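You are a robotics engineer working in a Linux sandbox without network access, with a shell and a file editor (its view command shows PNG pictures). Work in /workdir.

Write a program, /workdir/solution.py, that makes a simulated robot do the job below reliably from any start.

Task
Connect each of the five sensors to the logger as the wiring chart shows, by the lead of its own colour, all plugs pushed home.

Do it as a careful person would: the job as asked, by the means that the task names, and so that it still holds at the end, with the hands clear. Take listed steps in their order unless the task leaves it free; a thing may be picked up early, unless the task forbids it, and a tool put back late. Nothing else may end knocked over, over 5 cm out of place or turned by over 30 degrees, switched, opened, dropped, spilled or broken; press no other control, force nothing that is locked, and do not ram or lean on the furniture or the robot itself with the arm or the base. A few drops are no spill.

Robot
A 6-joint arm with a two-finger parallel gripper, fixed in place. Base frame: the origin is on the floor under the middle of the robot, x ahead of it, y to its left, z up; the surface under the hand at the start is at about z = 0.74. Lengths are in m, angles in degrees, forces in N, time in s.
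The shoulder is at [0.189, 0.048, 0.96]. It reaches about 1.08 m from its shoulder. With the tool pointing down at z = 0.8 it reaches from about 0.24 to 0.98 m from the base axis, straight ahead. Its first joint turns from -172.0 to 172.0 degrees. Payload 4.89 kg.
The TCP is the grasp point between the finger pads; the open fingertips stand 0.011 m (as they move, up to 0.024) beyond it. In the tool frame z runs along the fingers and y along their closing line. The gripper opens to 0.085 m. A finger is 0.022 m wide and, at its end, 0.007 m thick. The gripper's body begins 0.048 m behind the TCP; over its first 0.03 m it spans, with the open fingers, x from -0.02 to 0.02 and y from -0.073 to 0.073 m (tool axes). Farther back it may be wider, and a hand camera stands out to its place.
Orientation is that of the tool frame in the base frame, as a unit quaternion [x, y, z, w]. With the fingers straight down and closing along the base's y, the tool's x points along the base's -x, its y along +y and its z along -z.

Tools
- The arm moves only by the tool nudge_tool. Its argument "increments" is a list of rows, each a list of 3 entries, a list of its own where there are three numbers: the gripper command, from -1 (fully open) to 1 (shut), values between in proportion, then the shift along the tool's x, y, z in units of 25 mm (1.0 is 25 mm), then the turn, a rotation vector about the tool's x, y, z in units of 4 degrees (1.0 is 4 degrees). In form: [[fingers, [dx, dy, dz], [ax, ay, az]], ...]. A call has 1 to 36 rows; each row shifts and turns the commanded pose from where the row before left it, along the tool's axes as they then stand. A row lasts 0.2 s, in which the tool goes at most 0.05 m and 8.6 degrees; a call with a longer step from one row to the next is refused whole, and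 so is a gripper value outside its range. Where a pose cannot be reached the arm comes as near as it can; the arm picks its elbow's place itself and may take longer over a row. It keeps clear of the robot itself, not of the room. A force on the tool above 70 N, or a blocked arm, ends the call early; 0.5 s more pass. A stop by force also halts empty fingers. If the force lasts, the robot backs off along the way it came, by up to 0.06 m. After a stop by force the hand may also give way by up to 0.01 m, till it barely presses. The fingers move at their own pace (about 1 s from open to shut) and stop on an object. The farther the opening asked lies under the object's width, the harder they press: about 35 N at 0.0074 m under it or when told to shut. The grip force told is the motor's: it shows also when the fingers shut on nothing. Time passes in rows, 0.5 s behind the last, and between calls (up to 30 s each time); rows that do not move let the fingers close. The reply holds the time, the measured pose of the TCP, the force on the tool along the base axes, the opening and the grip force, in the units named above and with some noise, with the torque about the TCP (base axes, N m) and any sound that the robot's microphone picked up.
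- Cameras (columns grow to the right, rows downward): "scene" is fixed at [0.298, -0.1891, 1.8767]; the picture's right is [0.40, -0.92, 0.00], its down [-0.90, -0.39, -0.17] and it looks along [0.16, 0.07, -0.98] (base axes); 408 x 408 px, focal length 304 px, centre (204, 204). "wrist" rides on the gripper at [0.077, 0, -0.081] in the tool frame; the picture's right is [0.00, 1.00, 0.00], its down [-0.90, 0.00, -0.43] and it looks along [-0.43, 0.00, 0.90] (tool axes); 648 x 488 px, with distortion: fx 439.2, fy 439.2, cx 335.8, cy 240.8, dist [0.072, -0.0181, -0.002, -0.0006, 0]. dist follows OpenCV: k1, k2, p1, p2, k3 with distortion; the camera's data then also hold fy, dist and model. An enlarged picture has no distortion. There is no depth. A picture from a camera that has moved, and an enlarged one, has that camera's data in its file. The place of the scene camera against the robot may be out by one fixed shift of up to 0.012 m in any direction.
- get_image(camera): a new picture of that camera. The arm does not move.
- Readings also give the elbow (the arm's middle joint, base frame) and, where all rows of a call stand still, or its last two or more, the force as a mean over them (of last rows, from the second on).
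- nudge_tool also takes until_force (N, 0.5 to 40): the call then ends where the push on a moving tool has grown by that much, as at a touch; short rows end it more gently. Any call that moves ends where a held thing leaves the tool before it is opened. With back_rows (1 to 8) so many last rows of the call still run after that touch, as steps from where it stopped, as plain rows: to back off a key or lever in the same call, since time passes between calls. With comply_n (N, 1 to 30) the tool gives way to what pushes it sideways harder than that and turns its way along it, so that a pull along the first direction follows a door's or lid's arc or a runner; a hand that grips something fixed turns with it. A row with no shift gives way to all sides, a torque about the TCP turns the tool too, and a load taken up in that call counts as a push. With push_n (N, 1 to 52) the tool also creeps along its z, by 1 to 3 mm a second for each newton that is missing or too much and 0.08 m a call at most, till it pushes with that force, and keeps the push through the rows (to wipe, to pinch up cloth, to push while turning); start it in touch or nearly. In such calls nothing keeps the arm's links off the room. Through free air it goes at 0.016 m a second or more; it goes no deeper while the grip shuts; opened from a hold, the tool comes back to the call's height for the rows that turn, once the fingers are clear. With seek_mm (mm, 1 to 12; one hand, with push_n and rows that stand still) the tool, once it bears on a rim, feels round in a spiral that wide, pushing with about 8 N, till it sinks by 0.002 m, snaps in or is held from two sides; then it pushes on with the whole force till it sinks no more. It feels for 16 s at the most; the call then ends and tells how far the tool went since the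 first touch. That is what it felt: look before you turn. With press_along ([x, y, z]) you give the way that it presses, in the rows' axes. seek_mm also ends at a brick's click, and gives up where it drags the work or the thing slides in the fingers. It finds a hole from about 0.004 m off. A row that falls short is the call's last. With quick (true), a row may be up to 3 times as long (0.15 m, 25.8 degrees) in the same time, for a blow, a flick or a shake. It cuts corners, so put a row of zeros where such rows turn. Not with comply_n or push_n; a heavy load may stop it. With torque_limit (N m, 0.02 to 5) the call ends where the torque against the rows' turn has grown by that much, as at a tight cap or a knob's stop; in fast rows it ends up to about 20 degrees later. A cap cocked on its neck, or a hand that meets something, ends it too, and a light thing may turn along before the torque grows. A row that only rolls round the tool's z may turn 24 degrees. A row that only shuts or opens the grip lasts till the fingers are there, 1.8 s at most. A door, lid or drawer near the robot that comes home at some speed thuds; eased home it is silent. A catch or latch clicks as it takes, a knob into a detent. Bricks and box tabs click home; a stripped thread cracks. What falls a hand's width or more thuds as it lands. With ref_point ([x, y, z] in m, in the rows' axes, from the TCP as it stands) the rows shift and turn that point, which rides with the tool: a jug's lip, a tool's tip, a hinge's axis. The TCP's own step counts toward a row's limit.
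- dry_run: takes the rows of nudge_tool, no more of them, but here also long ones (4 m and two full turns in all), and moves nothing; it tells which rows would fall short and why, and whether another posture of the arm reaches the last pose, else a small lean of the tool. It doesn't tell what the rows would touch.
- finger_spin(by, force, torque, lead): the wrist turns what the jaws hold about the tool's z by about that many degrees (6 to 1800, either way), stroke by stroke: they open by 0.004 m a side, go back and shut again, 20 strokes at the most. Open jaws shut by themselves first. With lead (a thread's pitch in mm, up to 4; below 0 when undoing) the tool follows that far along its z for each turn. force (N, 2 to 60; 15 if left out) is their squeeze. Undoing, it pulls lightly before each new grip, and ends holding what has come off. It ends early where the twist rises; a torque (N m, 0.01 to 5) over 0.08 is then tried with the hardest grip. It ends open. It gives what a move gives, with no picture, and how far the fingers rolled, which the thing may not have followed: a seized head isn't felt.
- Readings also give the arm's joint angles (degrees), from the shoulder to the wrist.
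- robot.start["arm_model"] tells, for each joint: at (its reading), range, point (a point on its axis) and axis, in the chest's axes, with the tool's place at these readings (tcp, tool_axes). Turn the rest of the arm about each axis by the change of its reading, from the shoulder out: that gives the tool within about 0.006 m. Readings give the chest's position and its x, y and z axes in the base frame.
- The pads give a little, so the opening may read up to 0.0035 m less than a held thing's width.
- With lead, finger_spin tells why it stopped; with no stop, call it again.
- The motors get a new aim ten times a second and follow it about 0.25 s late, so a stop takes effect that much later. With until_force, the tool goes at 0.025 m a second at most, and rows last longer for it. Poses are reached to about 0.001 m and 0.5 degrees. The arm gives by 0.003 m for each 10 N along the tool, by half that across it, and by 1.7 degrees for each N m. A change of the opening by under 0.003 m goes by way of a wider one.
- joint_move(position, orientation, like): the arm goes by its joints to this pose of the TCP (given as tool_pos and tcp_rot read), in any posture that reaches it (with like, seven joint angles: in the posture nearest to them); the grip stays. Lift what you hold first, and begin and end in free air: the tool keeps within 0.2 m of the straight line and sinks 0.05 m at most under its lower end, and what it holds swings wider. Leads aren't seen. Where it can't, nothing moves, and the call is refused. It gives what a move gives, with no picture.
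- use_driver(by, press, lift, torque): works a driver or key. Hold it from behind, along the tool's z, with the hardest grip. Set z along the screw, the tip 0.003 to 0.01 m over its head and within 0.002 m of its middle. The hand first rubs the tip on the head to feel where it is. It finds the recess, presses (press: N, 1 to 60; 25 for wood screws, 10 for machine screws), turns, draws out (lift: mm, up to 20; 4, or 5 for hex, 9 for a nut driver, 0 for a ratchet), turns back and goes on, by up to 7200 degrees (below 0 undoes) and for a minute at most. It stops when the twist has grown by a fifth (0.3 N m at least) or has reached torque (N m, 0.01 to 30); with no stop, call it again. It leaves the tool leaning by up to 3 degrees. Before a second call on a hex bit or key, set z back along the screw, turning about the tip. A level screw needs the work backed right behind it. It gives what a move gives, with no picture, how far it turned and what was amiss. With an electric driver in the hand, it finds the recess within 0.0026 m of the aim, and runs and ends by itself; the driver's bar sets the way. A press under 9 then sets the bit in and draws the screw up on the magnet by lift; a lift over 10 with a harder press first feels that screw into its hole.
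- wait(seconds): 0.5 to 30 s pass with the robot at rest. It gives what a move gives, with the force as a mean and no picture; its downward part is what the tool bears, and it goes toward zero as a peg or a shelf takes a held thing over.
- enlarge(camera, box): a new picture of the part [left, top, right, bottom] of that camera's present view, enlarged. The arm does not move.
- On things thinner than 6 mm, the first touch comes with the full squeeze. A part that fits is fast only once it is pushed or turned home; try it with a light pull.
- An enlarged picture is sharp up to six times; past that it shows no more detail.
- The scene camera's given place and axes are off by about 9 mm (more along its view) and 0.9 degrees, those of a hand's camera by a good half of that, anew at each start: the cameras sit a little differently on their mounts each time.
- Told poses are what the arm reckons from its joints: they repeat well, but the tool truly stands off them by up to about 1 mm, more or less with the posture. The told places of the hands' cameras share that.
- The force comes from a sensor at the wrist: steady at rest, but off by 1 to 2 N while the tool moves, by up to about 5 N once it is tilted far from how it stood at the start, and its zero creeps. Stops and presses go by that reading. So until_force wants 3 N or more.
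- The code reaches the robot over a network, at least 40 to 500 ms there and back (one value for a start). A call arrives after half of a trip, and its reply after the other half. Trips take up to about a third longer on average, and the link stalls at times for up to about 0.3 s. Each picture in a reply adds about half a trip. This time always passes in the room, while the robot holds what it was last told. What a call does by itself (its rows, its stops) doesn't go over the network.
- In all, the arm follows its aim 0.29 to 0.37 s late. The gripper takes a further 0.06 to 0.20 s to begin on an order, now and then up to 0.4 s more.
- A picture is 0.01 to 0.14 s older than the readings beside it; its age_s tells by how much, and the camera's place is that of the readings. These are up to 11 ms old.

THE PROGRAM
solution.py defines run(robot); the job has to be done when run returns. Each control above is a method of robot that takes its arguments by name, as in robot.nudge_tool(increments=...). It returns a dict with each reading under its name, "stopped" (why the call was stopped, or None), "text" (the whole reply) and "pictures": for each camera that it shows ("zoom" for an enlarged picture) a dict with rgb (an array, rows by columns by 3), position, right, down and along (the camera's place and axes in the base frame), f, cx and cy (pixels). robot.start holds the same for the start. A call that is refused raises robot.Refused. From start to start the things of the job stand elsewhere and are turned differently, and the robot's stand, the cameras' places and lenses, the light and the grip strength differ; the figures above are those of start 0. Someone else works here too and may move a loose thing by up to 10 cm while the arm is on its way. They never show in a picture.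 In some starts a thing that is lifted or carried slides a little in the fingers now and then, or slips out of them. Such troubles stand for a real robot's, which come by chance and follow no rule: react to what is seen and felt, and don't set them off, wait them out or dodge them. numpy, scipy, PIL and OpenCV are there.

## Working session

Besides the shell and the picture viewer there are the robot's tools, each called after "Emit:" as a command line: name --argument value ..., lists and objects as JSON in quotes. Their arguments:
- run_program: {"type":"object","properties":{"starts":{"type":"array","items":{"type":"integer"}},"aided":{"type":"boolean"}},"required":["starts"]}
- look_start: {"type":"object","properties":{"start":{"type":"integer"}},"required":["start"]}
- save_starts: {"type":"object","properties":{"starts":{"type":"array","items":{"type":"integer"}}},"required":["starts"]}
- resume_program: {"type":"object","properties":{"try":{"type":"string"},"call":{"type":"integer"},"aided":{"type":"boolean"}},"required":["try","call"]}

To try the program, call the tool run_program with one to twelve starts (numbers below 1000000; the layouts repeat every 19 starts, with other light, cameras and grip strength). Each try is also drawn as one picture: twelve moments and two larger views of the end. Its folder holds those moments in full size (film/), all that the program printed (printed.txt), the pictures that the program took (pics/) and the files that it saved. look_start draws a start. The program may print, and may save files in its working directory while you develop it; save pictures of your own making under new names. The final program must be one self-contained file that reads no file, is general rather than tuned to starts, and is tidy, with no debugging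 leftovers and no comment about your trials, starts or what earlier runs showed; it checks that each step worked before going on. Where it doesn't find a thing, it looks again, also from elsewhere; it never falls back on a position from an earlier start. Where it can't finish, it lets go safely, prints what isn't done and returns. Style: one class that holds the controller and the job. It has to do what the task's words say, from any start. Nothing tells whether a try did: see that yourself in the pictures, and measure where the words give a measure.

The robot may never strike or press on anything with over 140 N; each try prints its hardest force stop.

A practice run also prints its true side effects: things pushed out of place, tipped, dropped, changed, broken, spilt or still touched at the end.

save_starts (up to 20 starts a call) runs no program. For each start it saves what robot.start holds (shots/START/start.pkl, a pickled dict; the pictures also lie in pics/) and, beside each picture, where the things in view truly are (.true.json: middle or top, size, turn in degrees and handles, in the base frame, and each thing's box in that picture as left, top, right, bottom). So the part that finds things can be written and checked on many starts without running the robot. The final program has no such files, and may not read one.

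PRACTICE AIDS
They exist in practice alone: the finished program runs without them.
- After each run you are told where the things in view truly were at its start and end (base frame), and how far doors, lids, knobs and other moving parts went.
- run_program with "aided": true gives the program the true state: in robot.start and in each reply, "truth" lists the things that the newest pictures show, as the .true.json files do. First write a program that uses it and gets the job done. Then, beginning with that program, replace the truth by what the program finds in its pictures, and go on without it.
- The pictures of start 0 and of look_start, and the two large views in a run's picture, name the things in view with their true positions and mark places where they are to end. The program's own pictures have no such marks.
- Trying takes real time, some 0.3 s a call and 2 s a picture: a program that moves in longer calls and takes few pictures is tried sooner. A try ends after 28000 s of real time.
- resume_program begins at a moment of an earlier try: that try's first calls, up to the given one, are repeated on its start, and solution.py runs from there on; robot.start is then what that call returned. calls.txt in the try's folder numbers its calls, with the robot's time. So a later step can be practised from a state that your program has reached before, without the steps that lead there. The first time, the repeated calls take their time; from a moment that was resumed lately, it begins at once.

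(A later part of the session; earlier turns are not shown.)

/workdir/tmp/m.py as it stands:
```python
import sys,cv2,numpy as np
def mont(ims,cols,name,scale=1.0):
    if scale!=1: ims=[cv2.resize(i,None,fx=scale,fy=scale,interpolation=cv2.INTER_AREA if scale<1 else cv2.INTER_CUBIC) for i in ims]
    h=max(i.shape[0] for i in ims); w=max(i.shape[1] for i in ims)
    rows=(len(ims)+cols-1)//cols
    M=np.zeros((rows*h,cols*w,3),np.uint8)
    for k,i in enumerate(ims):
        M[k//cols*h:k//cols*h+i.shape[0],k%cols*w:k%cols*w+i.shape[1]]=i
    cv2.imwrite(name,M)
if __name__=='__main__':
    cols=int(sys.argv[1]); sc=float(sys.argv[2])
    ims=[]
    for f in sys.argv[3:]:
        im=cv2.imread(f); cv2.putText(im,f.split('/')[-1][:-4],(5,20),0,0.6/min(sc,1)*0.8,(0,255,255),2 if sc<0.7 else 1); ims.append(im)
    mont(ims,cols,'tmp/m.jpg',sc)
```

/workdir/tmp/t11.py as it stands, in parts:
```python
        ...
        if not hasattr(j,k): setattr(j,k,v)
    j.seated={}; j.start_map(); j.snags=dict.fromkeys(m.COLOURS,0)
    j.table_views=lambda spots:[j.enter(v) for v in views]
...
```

```bash
cd /workdir; cat src/p4_leads.py src/p6_job.py
```

```text
    # ---------------------------------------------------------------- finding the leads

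    def spot(self, back, left, up=0.0):
        """A place given from the middle of the foot of the devices' fronts."""
        middle = np.mean([device.middle for device in self.devices], 0) - SOCKET_HEIGHT * UP
        return middle + np.stack(np.broadcast_arrays(back, left, up), -1) @ self.devices[0].axes.T

    def back_and_left(self, place):
        return ((place - self.spot(0, 0)) @ self.devices[0].axes).T[:2]

    def in_front(self, place):
        """Whether places lie in front of the devices, where the leads that are plugged in hang."""
        back, left = self.back_and_left(place)
        return (back < 0.01) & (np.abs(left) < ROW_END - 0.02)

    def start_map(self):
        """A map of the table, to be filled with the colour that lies at each place."""
        self.grid = plane_grid(self.spot(0.08, 0, 0.003), [1, 0, 0], [0, 1, 0], 0.42, 0.75, MAP_STEP)
        self.map = np.full(self.grid.shape[:2], UNSEEN, np.int8)

    def enter(self, view):
        """Enter into the map what the view shows of the table."""
        view.open = view.clear.copy()
        for body in self.obstacles():
            points = np.linspace(body.points[:, None], body.points, 6).reshape(-1, 3)
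            points = points[(points - view.eye) @ view.axes[:, 2] > 0.01]
            if len(points) > 2:
                cv2.fillConvexPoly(view.open, cv2.convexHull(project(view, points).astype(np.int32)), 0)
        view.open = cv2.erode(view.open, disc(2))
        pixels = project(view, self.grid)
        view.seen = (sample(view.open, pixels, False) > 0) & (unit(view.eye - self.grid)[..., 2] > 0.66)
        labels, faint = (sample(colour_labels(view.rgb, least) + 1, pixels, False) - 1 for least in (0.34, 0.2))
        size = round(0.036 / MAP_STEP)
        for hues in ([0], [1, 2], [3], [4]):
            alike = np.isin(faint, hues) & view.seen
            broad = cv2.blur(alike.astype(np.float32), (size, size)) > 0.8
            labels[alike & (cv2.dilate(broad.astype(np.uint8), np.ones((2 * size, 2 * size))) > 0)] = OTHER
        self.map[view.seen] = labels[view.seen]
        return view

    def loose_plugs(self, view, colour):
        """The plugs of this colour that the view shows lying on the table, even if other leads cross them."""
        index, tinted, labels = COLOURS.index(colour), tint(view.rgb, colour), colour_labels(view.rgb)
        foreign = cv2.morphologyEx(((labels >= 0) & (labels != index)).astype(np.uint8), cv2.MORPH_OPEN, disc(1))
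        view = SimpleNamespace(**{**vars(view), "open": view.open * (1 - foreign)})
        own = cv2.morphologyEx((self.map == index).astype(np.uint8), cv2.MORPH_CLOSE, disc(0.0045 / MAP_STEP))
        thickness = ndimage.distance_transform_edt(view.seen & (own > 0) & (self.map >= 0)) * MAP_STEP
        headings, slides = np.reshape(np.meshgrid(np.arange(-180, 180, 10), np.arange(-0.012, 0.013, 0.003)), (2, -1))
        fits = []
        for _ in range(10):
            if thickness.max() < 0.005:
                break
            lump = self.grid[np.unravel_index(cv2.GaussianBlur(thickness, (0, 0), 1).argmax(), thickness.shape)]
            thickness[length(self.grid - lump) < 0.013] = 0
            sight = lump - view.eye
            place = view.eye + sight * (self.table + PLUG_RADIUS - view.eye[2]) / sight[2]
            poses = np.vstack([np.column_stack([place + slides[:, None] * direction(headings)
                                                + side * direction(headings + 90), headings, 0 * headings])
                               for side in np.linspace(-0.0075, 0.0075, 7)])
            scores = plug_scores(view, tinted, poses, 0.002)
            least = max(0.25, 0.75 * scores.max())
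            for _ in range(3):
                if scores.max() > least:
                    best = poses[scores.argmax()]
                    fits.append(fit_plug(view, tinted, best, [0.003, 0.002, 0.0015, 8, 3]))
                    scores[(np.abs(wrap(poses[:, 3] - best[3])) < 45) & (length(poses - best) < 0.011)] = 0
        plugs = []
        for fit in sorted(fits, key=lambda fit: -fit.score):
            body = project(view, plane_grid(fit.place, *turn(fit.heading).T[:2], 0.009, 0.003, 0.0015))
            shown, covered = np.mean(sample(tinted, body)[..., 0] > 0.5), sample(foreign, body, False).mean()
            doubted = sum(length(fit.place - phantom) < 0.02 for phantom in self.phantoms) > 1
            if shown > max(0.85 - covered, 0.2) and fit.score > (0.8 if doubted else 0.58) + 0.15 * covered \
                    and all(length(fit.place - plug.place) > 0.012 for plug in plugs):
                plugs.append(SimpleNamespace(colour=colour, **vars(fit)))
        return plugs[:len(self.open_ends(colour))]

    def survey(self, view):
        """Sort what the map holds into the loose plugs that the view shows, other lumps, and cable."""
        self.plugs = [plug for colour in COLOURS if self.open_ends(colour) for plug in self.loose_plugs(view, colour)]
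        rest, layers = np.zeros(self.map.shape, bool), np.zeros(self.map.shape, np.uint8)
        for index, colour in enumerate(COLOURS):
            mask = (self.map == index).astype(np.uint8)
            for plug in self.plugs_of(colour):
                ends = plug.place + [[-0.014], [0.01]] * direction(plug.heading)
                ends += (ends - view.eye) * (ends[0, 2] - self.grid[0, 0, 2]) / (view.eye[2] - ends[0, 2])
                first, last = np.rint((ends - self.grid[0, 0])[:, 1::-1] / MAP_STEP).astype(int).tolist()
                cv2.line(mask, first, last, 0, round(0.018 / MAP_STEP))
            mask = without_specks(ndimage.binary_opening(mask, np.ones((2, 2))), 10)
            rest |= mask
            layers += cv2.dilate(mask.astype(np.uint8), disc(2))
        lumps = cv2.morphologyEx(rest.astype(np.uint8), cv2.MORPH_OPEN, disc(0.0056 / MAP_STEP))
        self.lumps = self.grid[(lumps > 0) | rest & (layers > 1) | (self.map == OTHER)]
        self.cables, self.cable_colours = self.grid[rest], self.map[rest]
        plugged = [index for index, colour in enumerate(COLOURS) if self.anchors(colour)]
        self.raised = np.isin(self.cable_colours, plugged) & self.in_front(self.cables)

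    def plugs_of(self, colour):
        return [plug for plug in self.plugs if plug.colour == colour]

    def cable_of(self, colour):
        return self.cables[self.cable_colours == COLOURS.index(colour)]

    def trace(self, plug):
        """Points along the cable, one step apart, from a plug on for as far as the map shows it."""
        cable, bends = cKDTree(self.cable_of(plug.colour)[:, :2]), np.arange(-40, 41, 4)
        heading, missed = plug.heading + 180, 0
        points = [plug.place + step * TRACE_STEP * direction(heading) for step in range(4)]
        while missed < 5 and len(points) * TRACE_STEP < 0.33:
            rays = points[-1] + np.linspace(0.004, 0.016, 5)[:, None, None] * direction(heading + bends)
            support = cable.query_ball_point(rays[..., :2], 0.0022, return_length=True).sum(0) - 0.15 * np.abs(bends)
            missed = 0 if support.max() > 9 else missed + 1
            heading += 0 if missed else bends[support.argmax()]
            points.append(points[-1] + TRACE_STEP * direction(heading))
        return np.array(points[:len(points) - missed])

    def table_views(self, spots):
        """Views of the table around (back, left) spots, entered into the map."""
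        angles, spots = (self.devices[0].heading, 0, 0), np.clip(spots, (-0.1, -0.5), (0.26, 0.4))
        return map(self.enter, self.views_from((self.spot(*spot), 0.42, angles, -10) for spot in spots))

    def search(self, colour):
        """Look over the table, first where the lead is expected, until a loose plug of it shows."""
        near = self.expected[colour]
        spots = [(back, left) for back in (-0.08, 0.1, 0.26) for left in (-0.5, -0.27, 0.0, 0.3)]
        spots.sort(key=lambda spot: length(self.spot(*spot) - near))
        for view in self.table_views([self.back_and_left(near)] + spots):
            self.survey(view)
            if self.plugs_of(colour):
                break
        return self.plugs_of(colour)

    def look_over(self, place, heading):
        """Survey a place on the table from close by: from straight above and along the heading, if possible."""
        ends = place + np.array([[-0.028], [0.02]]) * direction(heading)
        for swing, (ahead, height, pitch) in itertools.product((0, 30, -30, 70, -70, 180), (
                (0.04, 0.125, -10), (0.01, 0.12, 0), (0.055, 0.13, 0), (-0.04, 0.12, 0), (0.09, 0.15, -8),
                (-0.05, 0.13, 14), (0.01, 0.2, 0), (-0.09, 0.14, 22))):
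            hover = np.r_[place[:2], self.table + height] + ahead * direction(heading + swing)
            angles = np.array([self.within_wrist_range(hover, heading + swing), pitch, 0])
            sight = np.linspace(hover + tool_axes(angles) @ self.told_eye, ends, 30)
            in_sight = distance_to(self.obstacles(), sight).min() > 0.003
            if in_sight and self.clearance(hover, angles, GRIP_OPENING) > 0.015:
                self.opening = GRIP_OPENING
                self.travel(hover, angles)
                self.survey(self.enter(self.look()))
                return True
        return False

    def look_closely(self, plug):
        """The same plug as seen from close by, or as it was if there is no place to look from."""
        for _ in range(3):
            if not self.look_over(plug.place, plug.heading):
                break
            if not self.plugs_of(plug.colour):
                self.look_over(plug.place + 0.02 * direction(plug.heading + 90), plug.heading + 50)
            if not self.plugs_of(plug.colour):
                self.phantoms.append(plug.place)
                raise Trouble("the plug is not where it was seen")
            before, plug = plug, min(self.plugs_of(plug.colour), key=lambda other: length(other.place - plug.place))
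            if length(plug.place - before.place) < 0.015 and abs(wrap(plug.heading - before.heading)) < 20:
                break
        return plug

    def order_of_leads(self):
        """The order of the colours: first what lies in front of the sockets, then what lies on top of others."""
        for _ in self.table_views([(0.12, 0.34), (-0.08, 0.3), (-0.08, -0.3), (0.24, -0.36), (0.1, -0.4)]):
            pass
        masks = {colour: without_specks(self.map == index, 26) for index, colour in enumerate(COLOURS)}
        gaps = {colour: bridged(mask, round(0.021 / MAP_STEP)) for colour, mask in masks.items()}
        for colour, mask in masks.items():
            self.expected[colour] = np.median(self.grid[mask], 0) if mask.any() else self.spot(0, 0)
        distance = length((self.grid - self.spot(-0.03, 0)) @ self.devices[0].axes * [2, 1, 0])
        order = []
        while len(order) < len(COLOURS):
            rest = [colour for colour in COLOURS if colour not in order]
            order.append(min(rest, key=lambda colour: distance[masks[colour]].min(initial=1.0) + 0.01 * sum(
                np.sum(gaps[colour] & masks[other]) for other in rest if other != colour)))
        return order

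    # ---------------------------------------------------------------- the job

    def open_ends(self, colour):
        return [name for name in (colour, self.ports[colour]) if name not in self.seated]

    def hidden_plug(self, colour):
        """A stand-in for a plug that is out of sight, at the place where its cable most likely goes on."""
        cable = self.cable_of(colour)
        if not len(cable):
            raise Trouble("the lead was not found")
        end = cable[length(cable - (self.anchors(colour) or [cable.mean(0)])[0]).argmax()]
        heading = heading_of(end - cable[length(cable - end) < 0.03].mean(0))
        return SimpleNamespace(colour=colour, place=end, heading=heading)

    def nearest_socket(self, colour, place):
        return min(self.open_ends(colour), key=lambda name: length(self.sockets[name].place - place))

    def effort(self, plug):
        """How hard a plug is to take."""
        grip = self.plan_grip(plug)
        return grip.cost if grip else 12 + length(plug.place - self.shoulder)

    def connect_one_end(self, colour):
        """Find a loose plug of the lead and put it in, or else draw it to where it can be taken."""
        plugs = self.search(colour)
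        plug = self.look_closely(min(plugs, key=self.effort)) if plugs else self.hidden_plug(colour)
        others = [other for other in self.plugs_of(colour) if other is not plug and self.plan_grip(other)]
        if others and self.effort(others[0]) < self.effort(plug) - 1:
            plug = self.look_closely(others[0])
        self.expected[colour] = plug.place
        grip = self.plan_grip(plug) if plugs else None
        if grip is None:
            self.loosen(plug)
        else:
            self.take_hold(grip)
            self.deliver()

    def gap_at(self, view, colour, name):
        """How far the plug stands out of a socket; None if the view shows no plug of that colour there."""
        socket, tinted = self.sockets[name], tint(view.rgb, colour)
        view.open = view.clear
        home = socket.place - PLUG_COLLAR[1] * socket.axes[:, 0]
        guesses = np.array([np.r_[home - gap * socket.axes[:, 0], socket.heading, 0]
                            for gap in np.linspace(0, PIN_LENGTH, 11)])
        guess = guesses[plug_scores(view, tinted, guesses, 0.0015).argmax()]
        plug = fit_plug(view, tinted, guess, [0.002, 0.001, 0.0002, 2, 3])
        return (home - plug.place) @ socket.axes[:, 0] if plug.score > 0.5 else None

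    def measure_gaps(self):
        """How far each plug stands out, as against the others. One that has come out counts as loose again."""
        gaps = {}
        for device, names in zip(self.devices, (COLOURS, [self.ports[colour] for colour in COLOURS])):
            unseen = {name: colour for name, colour in zip(names, COLOURS) if name in self.seated}
            for yaw in (0, 25, -25):
                if unseen:
                    middle = np.mean([self.sockets[name].place for name in unseen], 0) - 0.02 * device.axes[:, 0]
                    view = self.look_at(middle, 0.22, (device.heading + yaw, 0, 0), -6)
                    gaps.update({name: self.gap_at(view, colour, name) for name, colour in unseen.items()})
                    unseen = {name: colour for name, colour in unseen.items() if gaps[name] is None}
            for name, colour in unseen.items():
                del self.seated[name], gaps[name]
                self.expected[colour] = self.sockets[name].place - 0.1 * device.axes[:, 0]
        level = min(np.median([-0.0005, *gaps.values()]), 0.0005)
        return {name: gap - level for name, gap in gaps.items()}

    def inspect(self):
        """Look at every plug that was put in and push home any that stands out; tell whether none is left so."""
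        pushed = set()
        for _ in range(4):
            self.sounds = ""
            gaps = self.measure_gaps()
            proud = [name for name, gap in gaps.items() if gap > (0.002 if name in pushed else 0.0008)]
            if not proud:
                return True
            for name in proud:
                if self.attempt(self.push_home, name, gaps[name]):
                    pushed.add(name)
        return False

    def attempt(self, step, *arguments):
        """Take a step; after trouble, lay down what is held and get the hand clear."""
        try:
            return step(*arguments)
        except Trouble as trouble:
            print(f"Trouble: {trouble}.")
        try:
            if self.hold:
                self.put_down()
                return None
        except Trouble:
            if self.hold:
                self.shift(min(self.hold.place[2] + 0.003 - self.aim[2], 0) * UP, speed=0.025, until_force=4)
        self.let_go()
        return None

    def connect(self, colour):
        """Work on a lead until both its plugs are in, or until it is better to come back to it."""
        in_vain = 0
        for _ in range(10):
            left_to_do = len(self.open_ends(colour))
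            if not left_to_do:
                return
            anew = left_to_do == 1 and in_vain >= 3
            self.attempt(self.lay_anew if anew else self.connect_one_end, colour)
            in_vain = 0 if anew or len(self.open_ends(colour)) < left_to_do else in_vain + 1
            if "pop" in self.sounds:
                self.attempt(self.inspect)

    def learn_the_bench(self):
        self.locate_devices()
        self.feel_table()
        self.measure_sockets()
        self.ports = self.read_chart()
        self.start_map()
        return self.order_of_leads()

    def work(self):
        """Do the job; tell what is left undone."""
        order = self.attempt(self.learn_the_bench) or self.attempt(self.learn_the_bench)
        if not order:
            return ["no lead is connected"]
        checked = False
        for _ in range(4):
            for colour in order:
                self.connect(colour)
            checked = self.attempt(self.inspect)
            if checked and len(self.seated) == len(self.sockets):
                break
        self.shift(0.05 * UP)
        undone = [f"the {colour} lead is not in " + ("its sensor" if name == colour else f"port {name}")
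                  for colour in COLOURS for name in self.open_ends(colour)]
        return undone + ["the last check of the plugs did not pass"] * (not checked)
```

```bash
cd /workdir; cat src/p5_hands.py
```

```text
    # ---------------------------------------------------------------- taking hold

    def plan_hold(self, colour, spot, heading, half_width, stances, plug=None):
        """How the fingers can close on a part of a plug, or on cable, in the first (yaw, pitch) that is free."""
        hard = np.vstack([self.lumps] + [plug_footprint(other) for other in self.plugs if other is not plug])
        blind = 0.0045 * (self.cable_colours == COLOURS.index(colour))
        to_cable = room_beside(spot, heading, self.cables, blind)
        to_hard = np.minimum(room_beside(spot, heading, hard),
                             room_beside(spot, heading, self.cables[self.raised], blind[self.raised]))
        over_cable = plug is not None and to_cable.min() < half_width + 0.0115
        room = (to_hard if over_cable else np.minimum(to_hard, to_cable)) - half_width
        if room.min() < FINGER_THICKNESS + 0.0015 or to_cable.min() < 0.0055:
            return None
        cost = 1.5 * over_cable + 6 * sum(length(spot - before) < 0.008 for before in self.tried)
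        for (rank, (yaw, pitch)), widest in itertools.product(enumerate(stances), (0.008, 0.0035)):
            gaps = np.minimum((room - FINGER_THICKNESS) / 2, widest)
            opening = 2 * half_width + gaps.sum()
            angles = np.array([self.within_wrist_range(spot, yaw), pitch, 0])
            place = np.r_[spot[:2], self.table + 0.003 * np.sin(np.radians(abs(pitch)))]
            place += (gaps[0] - gaps[1]) / 2 * direction(heading + 90)
            place += turn(*angles) @ [0.008 * np.sign(pitch), 0, fingertip(opening)]
            if all(self.clearance(place + rise * UP, angles, opening) > 0.004 for rise in (0, 0.03, 0.06)):
                return SimpleNamespace(colour=colour, spot=spot, end=plug.place if plug else spot, tail=0.0,
                                       radius=CABLE_RADIUS, place=place, angles=angles, opening=opening,
                                       rise=0.0045 if over_cable else 0.001,
                                       cost=cost + 0.008 / gaps.min() + 0.3 * rank)
        return None

    def plug_holds(self, plug, slides, skew=0, any_stance=False):
        """The possible holds at these places along a plug. Fingers that come askew turn it as they shut."""
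        heading = plug.heading + skew
        stances = [(heading, 0)]
        if any_stance:
            yaws = sorted((heading, heading + 180), key=lambda yaw: abs(wrap(yaw - self.bearing(plug.place))))
            stances = [(yaw, pitch) for pitch in (0, 26, -26, -40) for yaw in yaws]
        for slide in slides:
            spot = plug.place + slide * direction(plug.heading)
            radius = PLUG_RADIUS if slide < PLUG_TIP else PIN_RADIUS
            half_width = (radius + 0.011 * np.sin(np.radians(abs(skew)))) / np.cos(np.radians(skew))
            hold = self.plan_hold(plug.colour, spot, heading, half_width, stances, plug)
            if hold:
                hold.radius = radius
                hold.cost += min(100 * abs(slide), 1) + 3 * (1 - plug.score) + abs(skew) / 20
                yield hold

    def plan_grip(self, plug):
        """The best hold by which a plug can be put into a socket, or None."""
        holds = self.plug_holds(plug, (0, -0.002, 0.003, -0.004))
        return min((hold for hold in holds if hold.cost < 6.5), key=lambda hold: hold.cost, default=None)

    def take_hold(self, hold):
        """Feel the way down to the table and shut the fingers just above it."""
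        self.opening = hold.opening
        above = hold.place + 0.05 * UP
        if self.way_is_free([(above, hold.angles)], 0.01):
            self.follow([(above, hold.angles)], speed=0.15, rest=2)
        else:
            self.travel(above, hold.angles)
        self.tried.append(hold.spot)
        if self.follow([(hold.place + 0.006 * UP, hold.angles)], speed=0.025, until_force=4):
            self.follow([(hold.place - 0.004 * UP, hold.angles)], speed=0.008, rest=0, until_force=4)
        height = self.aim[2] - hold.place[2]
        if height > 0.0065:
            raise Trouble("the fingers met something on their way down")
        self.shift(max(0.0008, hold.rise - height * (height > 0.002)) * UP, speed=0.02)
        self.close_on(hold.radius)
        self.hold = hold
        self.map[self.map == COLOURS.index(hold.colour)] = UNSEEN

    def close_on(self, radius):
        self.set_opening(0.0)
        if not max(0.0005, 2 * radius - 0.0035) < self.reading["opening"] < 2 * radius + 0.002:
            raise Trouble("the fingers did not shut on the lead alone")

    def let_go(self):
        """Open the fingers a little and lift them clear."""
        if self.opening == 0:
            self.set_opening(max(self.reading["opening"] + 0.01, 0.014))
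        self.hold = None
        self.shift(max(0.12 + self.table - self.aim[2], 0.01) * UP, speed=0.15)

    def held_plug(self):
        """Where the plug sits in the fingers, seen in an enlarged picture; and that picture."""
        tool, axes = self.measured_pose()
        hand = axes * [-1, 1, -1]
        size = np.array(self.wide["rgb"].shape[1::-1])
        middle = np.clip(project(self.camera(self.wide), self.wide_spot), size / 4, size * 3 / 4)
        view = self.look(np.r_[middle - size / 4, middle + size / 4])
        tinted = tint(view.rgb, self.hold.colour)
        guesses = np.array([np.r_[tool + hand @ [along, 0, -PLUG_DEPTH], self.angles[:2]]
                            for along in np.linspace(-0.012, 0.012, 25)])
        guess = guesses[plug_scores(view, tinted, guesses, 0.0015).argmax()]
        fits = [fit_plug(view, tinted, guess + [0, 0, 0, 0, pitch], [0.003, 0.001, 0.003, 2, 6])
                for pitch in (-14, 0, 14)]
        plug = max(fits, key=lambda fit: fit.fine - 0.001 * abs(fit.pitch - self.angles[1]))
        if plug.score < 0.35:
            raise Trouble("no plug is seen in the fingers")
        plug.offset = (plug.place - tool) @ hand
        plug.tilt = np.array([wrap(plug.heading - self.angles[0]), plug.pitch - self.angles[1], 0])
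        if abs(plug.tilt[1]) > 28 or not -0.0065 < plug.offset[0] < 0.014:
            raise Trouble("the plug sits badly in the fingers")
        return plug, view

    def move_held(self, poses, feel=True):
        """Carry in stretches, and stop if the load is lost or, when going by feel, if the cable catches."""
        width = self.reading["opening"]
        for place, angles in poses:
            count = int(np.linalg.norm(place - self.aim) / (0.12 if feel else 0.3)) + 1
            for stop in np.linspace(np.r_[self.aim, self.angles], np.r_[place, angles], count + 1)[1:]:
                before = self.aim, self.angles
                options = {"until_force": 4.5} if feel else {}
                arrived = self.follow([(stop[:3], stop[3:])], speed=0.1, rest=0, **options)
                self.expected[self.hold.colour] = self.aim
                if self.reading["opening"] < 0.6 * width:
                    self.hold = None
                    raise Trouble("the lead slipped out of the fingers")
                if not arrived:
                    self.snags[self.hold.colour] += 1
                    self.follow([before], speed=0.1)
                    raise Trouble("the lead caught on something")

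    # ---------------------------------------------------------------- drawing a plug into the open

    def anchors(self, colour):
        return [self.sockets[name].place for name in (colour, self.ports[colour]) if name in self.seated]

    def cable_holds(self, plug):
        """The possible holds on a plug's cable; the hand leans where it could not reach otherwise."""
        cable, path, spots = self.cable_of(plug.colour), self.trace(plug), []
        for spot in cable[np.argsort(length(cable - plug.place))]:
            if any(length(spot - before) < TRACE_STEP for before in spots):
                continue
            spots.append(spot)
            piece = cable[length(cable - spot) < 0.008]
            for _ in range(2):
                spot = piece.mean(0)
                heading = heading_of(np.linalg.svd(piece - spot, full_matrices=False)[2][0])
                piece = cable[np.all(np.abs((cable - spot) @ turn(heading)) < [0.012, 0.0045, 1], 1)]
                if len(piece) < 30:
                    break
            off_path = length(path - spot)
            tail = off_path.argmin() * TRACE_STEP if off_path.min() < 0.007 else LEAD_REACH
            if len(piece) < 30 or any(tail + length(spot - anchor) > 0.3 and length(spot - anchor) < 0.14
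                                      for anchor in self.anchors(plug.colour)):
                continue
            outward = heading_of(spot - self.shoulder)
            along = outward + (heading - outward + 90) % 180 - 90
            leaning = along + np.clip(outward - along, -35, 35)
            stances = ((along, 0), (along + 180, 0), (leaning, 14), (leaning, 28))
            hold = self.plan_hold(plug.colour, spot, along, CABLE_RADIUS, stances)
            if hold:
                hold.end, hold.tail = plug.place, tail
                hold.cost += 1 + 25 * min(tail, length(spot - plug.place) + 0.2)
                yield hold

    def best_hold(self, target, near=None):
        """The best hold by which to move a plug, or else another that lies in its way; None if there is none."""
        holds = list(self.cable_holds(target))
        upright = (self.within_wrist_range(target.place, target.heading), 0, 0)
        in_reach = self.arm_spheres(target.place + PLUG_DEPTH * UP, tool_axes(upright)) is not None
        for plug in self.plugs:
            apart = length(plug.place - target.place)
            if apart < (0.045 if in_reach else 0.008):
                for skew, slides in ((0, (0, -0.008, 0.008, 0.015, 0.021, 0.026, 0.034)),
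                                     (30, (-0.004, 0.004, 0.012)), (-30, (-0.004, 0.004, 0.012))):
                    for hold in self.plug_holds(plug, slides, skew, any_stance=True):
                        hold.cost += apart > 0.008
                        holds.append(hold)
        holds = [hold for hold in holds if near is None or length(hold.spot - near) < 0.05]
        return min(holds, key=lambda hold: hold.cost, default=None)

    def loosen(self, plug):
        """Draw into the open a plug that cannot be taken where it lies."""
        self.tugs[plug.colour] += 1
        first = self.best_hold(plug)
        if first is None or first.cost > 5.5:
            for view in self.table_views([self.back_and_left(plug.place - 0.08 * direction(plug.heading))]):
                self.survey(view)
                first = self.best_hold(plug)
        if first is None:
            raise Trouble("the lead cannot be got at")
        self.look_over(first.spot, first.angles[0])
        hold = self.best_hold(plug, first.spot)
        if hold is None:
            self.tried.append(first.spot)
            raise Trouble("there is no room for the fingers")
        self.take_hold(hold)
        self.put_down(min(0.035 + 0.01 * self.tugs[plug.colour], 0.09))

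    def room_around(self, places):
        """How far places are from everything on the table but the lead that is held."""
        others = np.vstack([self.spot(0, 0), self.lumps,
                            self.cables[self.cable_colours != COLOURS.index(self.hold.colour)]]
                           + [plug_footprint(plug) for plug in self.plugs if plug.colour != self.hold.colour])
        return cKDTree(others[:, :2]).query(places[..., :2])[0]

    def moves_into_the_open(self, least):
        """Level moves of the fingers, best first, each with the place to which it should bring the lead's end."""
        hold, bodies = self.hold, self.obstacles()
        spot = hold.spot + (self.aim - hold.place) * [1, 1, 0]
        end = hold.end + spot - hold.spot
        moves = (np.arange(least, 0.6, 0.02)[:, None, None] * direction(np.arange(0, 360, 10))).reshape(-1, 3)
        goals, ends = spot + moves, end + moves
        if hold.tail > 0.075:
            ends = goals + unit(end - goals) * np.minimum(length(end - goals), length(end - spot))[:, None]
        fellows = [length(ends - plug.place) - PLUG_RADIUS for plug in self.plugs_of(hold.colour)
                   if length(plug.place - hold.end) > 0.008]
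        room = np.min([self.room_around(ends)] + fellows, axis=0)
        scrape = distance_to(bodies, np.linspace(end, ends, 24) + 0.005 * UP)
        (back, left), goal_back = self.back_and_left(ends), self.back_and_left(goals)[0]
        excess = [length(ends - self.shoulder) - 0.86, 0.075 - distance_to(bodies, ends + 0.035 * UP), -0.12 - back,
                  np.abs(left) - 0.48, -0.19 - goal_back, least - length(ends - end), 0.035 - room]
        if not self.anchors(hold.colour):
            foremost = self.back_and_left(self.cable_of(hold.colour))[0].min(initial=1.0)
            excess.append(min(0, -0.24 - foremost) - moves @ self.devices[0].axes[:, 0])
        cost = length(moves) - 4 * np.minimum(room, 0.05) + 4 * np.maximum(excess, 0).sum(0)
        cost += 0.5 * (scrape.min(0) < np.minimum(0.012, scrape[0] - 0.002))
        cost += (np.abs(left) < ROW_END) * np.where(back > 0, 0.15, 0.6)
        for anchor in self.anchors(hold.colour):
            cost += 10 * (length(goals - anchor) > max(length(spot - anchor), LEAD_REACH - hold.tail))
        return [(moves[index], ends[index]) for index in np.argsort(cost)[:200] if cost[index] < 5]

    def put_down(self, least=0.0):
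        """Lay down what the fingers hold, at least this far off, so that the lead's end lies in the open."""
        level = self.hold.place[2] + self.hold.rise
        angles = np.array([self.angles[0], self.hold.angles[1], 0])
        rises = (0.08, 0.12) if self.seated and self.in_front(self.aim) else (0.02, 0.06, 0.11)
        for (move, end), rise in itertools.product(self.moves_into_the_open(least), rises):
            high, goal = np.r_[self.aim[:2], max(self.aim[2], level + rise)], np.r_[(self.aim + move)[:2], level]
            way = [(high, self.angles), (goal + rise * UP, angles), (goal + 0.015 * UP, angles)]
            if self.clearance(goal, angles, RELEASE_OPENING) > 0.01 and self.way_is_free(way, 0.01):
                self.move_held(way)
                self.shift(-0.014 * UP, speed=0.025, until_force=4)
                self.expected[self.hold.colour] = end
                self.let_go()
                return
        raise Trouble("there is no free place for the lead")

    # ---------------------------------------------------------------- carrying

    def facing(self, socket):
        return np.array([self.within_wrist_range(socket.place, socket.heading), 0, 0])

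    def route(self, place, socket):
        """Spots on the table from a place, round the end of the devices, to the lane before a socket."""
        (back, left), (_, lane) = self.back_and_left(place), self.back_and_left(socket.place)
        spots = [(back, left), (LANE, lane)]
        if back > 0 or back > -0.05 and abs(left) > ROW_END:
            side = np.sign(left)
            spots[1:1] = [(min(back, 0.11), side * max(abs(left), ROW_END)), (LANE, side * (ROW_END + 0.02))]
        elif back > LANE + 0.015:
            spots[1:1] = [(LANE, left)]
        return self.spot(*np.transpose(spots))

    def way_along(self, spots, angles, socket, heights, early=False):
        """Poses over the spots and on to the socket; height and angles change evenly, or the angles at once."""
        facing = self.facing(socket)
        way_so_far = np.cumsum(length(np.diff(spots, axis=0, prepend=spots[:1])))
        shares = way_so_far / max(way_so_far[-1], 1e-6)
        way = [(spot + np.interp(share, (0, 1), heights) * UP,
                angles + (share > 0 if early else share) * (facing - angles)) for spot, share in zip(spots, shares)]
        return way + [(socket.place + socket.axes @ [-0.055, 0, 0.052], facing)]

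    def hoisted_over(self, place):
        """The pose in which the held lead hangs free over a place; the hand leans so as to reach that high."""
        offset = (place - self.shoulder) * [1, 1, 0]
        spot = self.shoulder + unit(offset) * np.clip(length(offset), 0.4, 0.86)
        pitch = np.clip(200 * (length(offset) - 0.45), 15, 60)
        return np.r_[spot[:2], self.table + LEAD_LENGTH + 0.1], np.array([self.bearing(spot), pitch, 0])

    def landings(self):
        """Ways to lay out a hanging lead, best first: the socket for the held plug, and spots from the other one on."""
        colour, bodies, found = self.hold.colour, self.obstacles(), []
        for back, left in itertools.product(np.arange(-0.09, 0.16, 0.03), (0.38, 0.41, 0.44, -0.39, -0.44, -0.49)):
            place = self.spot(back, left)
            name = self.nearest_socket(colour, place)
            spots = self.route(place, self.sockets[name])
            onward = unit(next(spot for spot in spots if length(spot - place) > 0.03) - place)
            first_stretch = place + np.linspace(-0.03, 0.1, 14)[:, None] * onward
            cost = abs(length(np.diff(spots, axis=0)).sum() - 0.38) + 0.15 * length(place - self.aim)
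            cost -= 8 * np.minimum(self.room_around(first_stretch), 0.04).mean()
            cost += 4 * max(length(place - self.shoulder) - 0.8, 0.09 - distance_to(bodies, first_stretch).min(), 0)
            found.append((cost, name, spots))
        return [landing[1:] for landing in sorted(found, key=lambda landing: landing[0])]

    def lay_out(self):
        """Lift the whole lead clear of the others and lay it from a free spot to a socket; give that socket.

        Dragged along the table, it would tow other leads with it. None if there is no way to do so.
        """
        colour, cable = self.hold.colour, self.cable_of(self.hold.colour)
        middle = np.mean([self.aim, *cable[length(cable - self.aim) < 0.28]], 0)
        for (name, spots), over in itertools.product(self.landings()[:12], (middle, self.aim, self.spot(LANE, 0))):
            lift = [(np.r_[self.aim[:2], self.table + 0.12], self.angles), self.hoisted_over(over)]
            landing = self.hoisted_over(spots[0])
            rest = [landing] + self.way_along(spots, landing[1], self.sockets[name], (LEAD_LENGTH, 0.1))
            if self.way_is_free(lift + rest, 0.022):
                self.move_held(lift)
                self.move_held(rest, feel=False)
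                self.expected[colour] = spots[0]
                return name
        return None

    def carry(self, name):
        """Bring the held plug low over the table to a socket."""
        socket = self.sockets[name]
        heights = np.roll((0.11, 0.15, 0.2, 0.26), -2 * (self.snags[self.hold.colour] % 2))
        for height, early in itertools.product(heights, (False, True)):
            way = self.way_along(self.route(self.aim, socket), self.angles, socket, (height, height), early)
            if self.way_is_free(way, 0.022):
                self.move_held(way)
                return
        raise Trouble("there is no free way for the plug")

    # ---------------------------------------------------------------- plugging in

    def line_up(self, socket):
        """Set the plug's tip, as the camera sees it, straight before the hole; give the TCP's place at its mouth."""
        self.follow([(socket.place + socket.axes @ [-0.046, 0, PLUG_DEPTH], self.facing(socket))], speed=0.08, rest=2)
        plug, view = self.held_plug()
        hole = self.find_hole(view, socket.place, socket.axes, 0.004)
        angles = self.facing(socket) - plug.tilt * (np.abs(plug.tilt) > [2, 4, 0])
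        tip = plug.offset + PLUG_TIP * direction(*plug.tilt[:2])
        mouth = (socket.place if hole is None else hole) - turn(*angles) @ tip + np.median(self.aim_errors, 0)
        start = mouth - 0.008 * socket.axes[:, 0]
        if self.clearance(start + 0.018 * socket.axes[:, 0], angles, self.reading["opening"]) < -0.003:
            raise Trouble("the plug sits badly in the fingers")
        self.follow([(start, angles)], speed=0.04, rest=2)
        return mouth

    def press(self, inward, calm, force, way):
        """Go along a socket's axis, in or out by `way` at the most, until the hand pushes with this force."""
        start = self.measured_pose()[0]
        for _ in range(8):
            missing = force - (calm - self.force()) @ inward
            if (self.measured_pose()[0] - start) @ inward / way > 1:
                break
            if missing * np.sign(way) < 1.5:
                return True
            self.shift(np.clip(GIVE * missing, -0.008, 0.005) * inward, speed=0.02, rest=2, pressing=True)
        return False

    def ease_off(self, inward):
        self.shift(((self.measured_pose()[0] - self.aim) @ inward + 0.0007) * inward, speed=0.02, pressing=True)

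    def seek(self, inward):
        """Let the arm feel round for the hole that the tip has missed."""
        self.take_measured_pose()
        self.nudge([self.row()] * 2, push_n=16, seek_mm=5, press_along=(inward @ self.aim_axes).tolist())
        self.take_measured_pose()
        self.aim = self.aim + GIVE * np.linalg.norm(self.force()) * inward

    def insert(self, socket):
        """Push the held plug in until it snaps, try it with a light pull and push it fully home."""
        inward = socket.axes[:, 0]
        mouth = self.line_up(socket)
        calm, mark = self.force(), len(self.sounds)

        def go(depth):
            self.shift((depth - (self.aim - mouth) @ inward) * inward, speed=0.02, rest=2, pressing=True)

        go(0.005)
        if (calm - self.force()) @ inward > 9 and "snap" not in self.sounds[mark:]:
            self.seek(inward)
        go(PIN_LENGTH + 0.006)
        if "snap" not in self.sounds[mark:]:
            self.press(inward, calm, HOME_FORCE + 3, 0.007)
        home = "snap" in self.sounds[mark:] and self.press(inward, calm, -5, -0.0035) \
            and self.press(inward, calm, HOME_FORCE, 0.007) and "pop" not in self.sounds[mark:]
        if home:
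            self.ease_off(inward)
            miss = self.measured_pose()[0] - mouth + np.median(self.aim_errors, 0)
            self.aim_errors.append(miss - miss @ inward * inward)
        else:
            go(-0.016)
        self.sounds = self.sounds[:mark]
        return home

    def plug_in(self, name):
        """Put the plug that is held before a socket into it, and let go."""
        socket = self.sockets[name]
        if not any(self.insert(socket) for _ in range(3)):
            raise Trouble("the plug would not go in")
        self.let_go()
        self.seated[name] = solid(socket.place + corners((-0.046, -0.008, -0.008), (0, 0.008, 0.008)) @ socket.axes.T)

    def take_seated(self, name, gap=0.0):
        """Take hold of the plug in a socket; give the force as it was before."""
        socket = self.sockets[name]
        place, angles = socket.place + socket.axes @ [-PLUG_COLLAR[1] - gap, 0, PLUG_DEPTH], self.facing(socket)
        self.opening = RELEASE_OPENING
        self.travel(place + 0.06 * UP, angles)
        if not self.follow([(place, angles)], speed=0.025, rest=2, until_force=4):
            raise Trouble("the fingers met something on their way down")
        calm = self.force()
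        self.close_on(PLUG_RADIUS)
        return calm

    def push_home(self, name, gap):
        """Push in a plug that stands out of its socket by `gap`; tell whether it came to a stop."""
        inward = self.sockets[name].axes[:, 0]
        firm = self.press(inward, self.take_seated(name, gap), HOME_FORCE, gap + 0.004)
        self.ease_off(inward)
        self.let_go()
        return firm

    def deliver(self):
        """Put the plug that has just been taken into a socket; a lead's first plug brings the whole lead along."""
        colour = self.hold.colour
        self.move_held([(self.aim + 0.04 * UP, self.angles)])
        self.held_plug()
        name = None if self.anchors(colour) or self.snags[colour] % 3 == 2 else self.lay_out()
        if name is None:
            name = self.nearest_socket(colour, self.aim)
            self.carry(name)
        self.plug_in(name)

    def lay_anew(self, colour):
        """Pull out a lead's one seated plug and lay the lead out again: that frees the other from a bad place."""
        name, mark = colour if colour in self.seated else self.ports[colour], len(self.sounds)
        self.take_seated(name)
        del self.seated[name]
        self.hold = SimpleNamespace(colour=colour, spot=self.aim, end=self.aim, tail=0.0, rise=0.001,
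                                    place=np.r_[self.aim[:2], self.table + PLUG_RADIUS + PLUG_DEPTH],
                                    angles=self.angles)
        self.shift(-0.03 * self.sockets[name].axes[:, 0], speed=0.02, pressing=True)
        self.sounds = self.sounds[:mark]
        self.deliver()
```

```bash
cd /workdir; cat src/devcfg.py src/dev.py src/main_all.py src/z_run.py; cat tmp/maps.py
```

```text
_MORE_QUIET = 'call nudge spot back_and_left enter open_ends stand_chart read_rows find_sensors port_numbers table_views look_over move_held plan_hold plugs_of cable_of anchors facing survey loose_plugs moves_into_the_open close_on attempt plan_grip start_map let_go work learn_the_bench plug_in trace nearest_socket effort ease_off measure_gaps connect take_seated in_front room_around route way_along hoisted_over landings deliver'.split()
_LOUD = ('locate_devices', 'measure_sockets', 'read_chart', 'connect_one_end', 'take_hold', 'loosen', 'put_down', 'carry', 'insert', 'seek', 'inspect', 'push_home', 'lay_anew', 'lay_out')


# ---- development harness (not part of the final program)
import pickle as _pk, time as _time, traceback as _tb
_LOG = []
def _fmt(x, depth=0):
    if isinstance(x, np.ndarray):
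        return np.array2string(x, precision=4, suppress_small=True, max_line_width=400).replace('\n', '') if x.size <= 16 else f'<{x.shape}>'
    if isinstance(x, (float, np.floating)): return f'{x:.4g}'
    if isinstance(x, SimpleNamespace):
        if hasattr(x, 'rgb'): return f'<view {getattr(x,"index","")}>'
        return '{' + ' '.join(f'{k}={_fmt(v, depth+1)}' for k, v in vars(x).items() if k not in ('axes', 'solids', 'shapes', 'tool_axes', 'plug', 'fine'))[:500] + '}' if depth < 3 else '{..}'
    if isinstance(x, (list, tuple)): return '[' + ', '.join(_fmt(v, depth+1) for v in x[:12]) + ']'
    if isinstance(x, dict): return '{' + ', '.join(f'{k}:{_fmt(v, depth+1)}' for k, v in x.items()) + '}'
    return str(x)
def log(*a):
    line = ' '.join(_fmt(x) for x in a); _LOG.append(line)
    with open(_LOGNAME, 'a') as f: f.write(line + '\n')
_LOGNAME = 'log.txt'
_MAXT = 1500
class _Cap(Exception): pass
class _Rec:
    def __init__(s, robot):
        s._r = robot; s.start = robot.start; s.Refused = robot.Refused; s.calls = []; s.pics = 0
        s.calls.append(('start', {}, s._strip(robot.start)))
    def _strip(s, rep):
        d = {k: v for k, v in rep.items() if k != 'pictures'}
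        d['pictures'] = {c: {k: v for k, v in p.items() if k != 'rgb'} for c, p in rep.get('pictures', {}).items()}
        return d
    def __getattr__(s, name):
        def call(**kw):
            rep = getattr(s._r, name)(**kw)
            s.calls.append((name, kw, s._strip(rep)))
            n = len(s.calls) - 1
            if rep.get('time_s', 0) > _MAXT: raise _Cap('cap')
            if name in ('get_image', 'enlarge'):
                s.pics += 1; log(f'    #{n} {name} pic{s.pics}')
            else:
                extra = [l for l in rep['text'].split('\n') if l.split(':')[0] not in ('time_s','tool_pos','tcp_rot','force','mean force','wrist_torque','opening','gripper_force','joint angles','elbow','chest position','chest axes',"joints allow a turn about the tool's z of")]
                log(f'    #{n} {name}', len(kw.get('increments', [])), {k: v for k, v in kw.items() if k != 'increments'} or '', 't', rep.get('time_s'), np.array(rep.get('tool_pos', 0)), 'F', np.array(rep.get('mean force', rep.get('force', 0))), 'op', rep.get('opening'), rep.get('gripper_force'), ' | '.join(extra)[:260])
            return rep
        return call
    def dump(s):
        _pk.dump(s.calls, open('rec.pkl', 'wb'))
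_QUIET = set('measured_pose take_measured_pose force row follow shift set_opening bearing within_wrist_range arm_spheres obstacles clearance way_is_free travel camera mounted viewpoint views_from device hole_map find_hole on_chart look look_at find_row'.split()) | set(globals().get('_MORE_QUIET', ()))
def _trace():
    import inspect
    for name, fn in list(vars(Wiring).items()):
        if not inspect.isfunction(fn) or name.startswith('_') or name in _QUIET or inspect.isgeneratorfunction(fn): continue
        def make(name, fn):
            def wrapped(self, *a, **k):
                n = len(_LOG); loud = name in _LOUD
                if loud: log('>', name, list(a), k or '')
                t = _time.process_time()
                try: out = fn(self, *a, **k)
                except Trouble as e:
                    raise
                if out is not None or not loud: log('<', name, '' if loud else _fmt(list(a))[:120], '=', _fmt(out)[:900], f'({_time.process_time()-t:.1f}s)')
                return out
            return wrapped
        setattr(Wiring, name, make(name, fn))
    look = Wiring.look
    def look2(self, *a, **k):
        v = look(self, *a, **k); v.index = getattr(self.robot, 'pics', 0); return v
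    Wiring.look = look2
_LOUD = set(globals().get('_LOUD', ()))
_trace()
_mh = Wiring.move_held
def _mh2(self, poses, feel=True):
    import sys
    who = sys._getframe(1).f_code.co_name
    if who == 'put_down' or sys._getframe(2).f_code.co_name == 'put_down': log('MOVE', '(%.3f,%.3f)' % tuple((poses[1][0] - poses[0][0])[:2]))
    if not feel:
        log('LAY', '(%.3f,%.3f)' % tuple(poses[1][0][:2]))
        if _PEEK:
            self.robot.get_image(camera='scene'); _mh(self, poses[:1], feel); self.robot.get_image(camera='scene'); poses = poses[1:]
    return _mh(self, poses, feel)
Wiring.move_held = _mh2
_PEEK = True
def run(robot):
    rec = _Rec(robot)
    try: dev_main(rec)
    except _Cap: import builtins; builtins.print('CAPPED')
    except Exception:
        log(_tb.format_exc()); raise
    finally: rec.dump()


def dev_main(robot):
    job = Wiring(robot)
    order = Wiring.order_of_leads
    def saved(self):
        out = order(self)
        _pk.dump(({k: v for k, v in vars(self).items() if k not in ('robot', 'reading', 'wide', 'grid', 'map')}, []), open('state.pkl', 'wb'))
        return out
    Wiring.order_of_leads = saved
    import builtins
    globals()['print'] = lambda *a: log('PRINT', *a)
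    undone = job.work()
    builtins.print(undone, 'troubles', sum(l.startswith('PRINT') for l in _LOG), 'tugs', sum(job.tugs.values()))


def run(robot):
    undone = Wiring(robot).work()
    print("Not done: " + "; ".join(undone) if undone else "All five leads are connected.")
from st import *
PAL={-2:(90,90,90),-1:(235,235,235),0:(0,0,220),1:(0,130,255),2:(0,200,210),3:(0,150,0),4:(220,80,0),5:(40,40,40)}
def draw_map(j):
    im=np.zeros(j.map.shape+(3,),np.uint8)
    for k,c in PAL.items(): im[j.map==k]=c
    return im[::-1,::-1][110:530,130:900].copy()
if __name__=='__main__':
  ims=[]
  for n in range(19):
    j,views=load(n); j.seated={}; j.start_map()
    j.table_views=lambda spots:[j.enter(v) for v in views]
    o=j.order_of_leads(); im=draw_map(j); cv2.putText(im,f'{n} '+' '.join(c[0] for c in o),(270,40),0,1.1,(0,255,255),2); ims.append(im)
  mont(ims,4,'m.jpg',0.63)
```

```bash
cd /workdir; cd tmp; sed -i 's/j.seated={}; j.start_map(); j.snags/j.ports=dict(red=2,blue=1,yellow=4,green=5,orange=3); j.seated={}; j.start_map(); j.snags/' t11.py; cat st.py; time python3 t11.py
```

```text
import sys,glob,pickle,numpy as np,cv2
sys.path.insert(0,'/workdir/tmp')
import replay
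from m import mont
np.set_printoptions(precision=4,suppress=True,linewidth=200)
m=replay.module(sorted(glob.glob('/workdir/src/p*.py')))
def load(n):
    state,views=pickle.load(open(glob.glob(f'/workdir/runs/01[01]_start{n}/state.pkl')[0],'rb'))
    class R: start=None
    s=pickle.load(open(f'/workdir/shots/{n}/start.pkl','rb'))
    R.start=s
    j=m.Wiring(R); vars(j).update(state)
    for v in views: v.rgb=v.rgb.astype(np.float32)
    return j,views
def bgr(rgb): return (np.clip(rgb,0,1)*255).astype(np.uint8)[...,::-1].copy()
0 o:- r:- y:- b:- g:5(0.4) 
1 o:orange(0.5) y:- r:- b:1(0.4) g:- 
2 y:- r:- b:- o:None(0.4) g:- 
3 r:- b:- o:3(0.4) y:- g:- 
4 r:- y:- o:3(0.4) b:- g:- 
5 r:- b:1(0.4) o:3(0.4) y:- g:- 
6 r:- o:3(0.4) b:1(0.4) y:- g:- 
7 r:- o:orange(0.4) y:- b:- g:5(0.4) 
8 r:- y:- o:- g:- b:1(0.4) 
9 o:3(0.5) r:- y:- b:1(0.4) g:- 
10 r:- y:- g:- o:- b:- 
11 b:1(0.5) o:- r:- g:5(0.4) y:- 
12 o:orange(0.5) r:- y:- b:- g:- 
13 r:- o:- b:1(0.4) y:- g:5(0.4) 
14 r:- o:3(0.5) b:- y:- g:5(0.4) 
15 o:3(0.5) r:- b:1(0.5) y:- g:5(0.4) 
16 o:- b:- g:5(0.4) y:- r:- 
17 o:- b:1(0.4) r:- y:- g:- 
18 r:- b:1(0.4) y:- o:3(0.4) g:5(0.3) 
real	2m46.100s
user	2m44.471s
sys	0m3.967s
```

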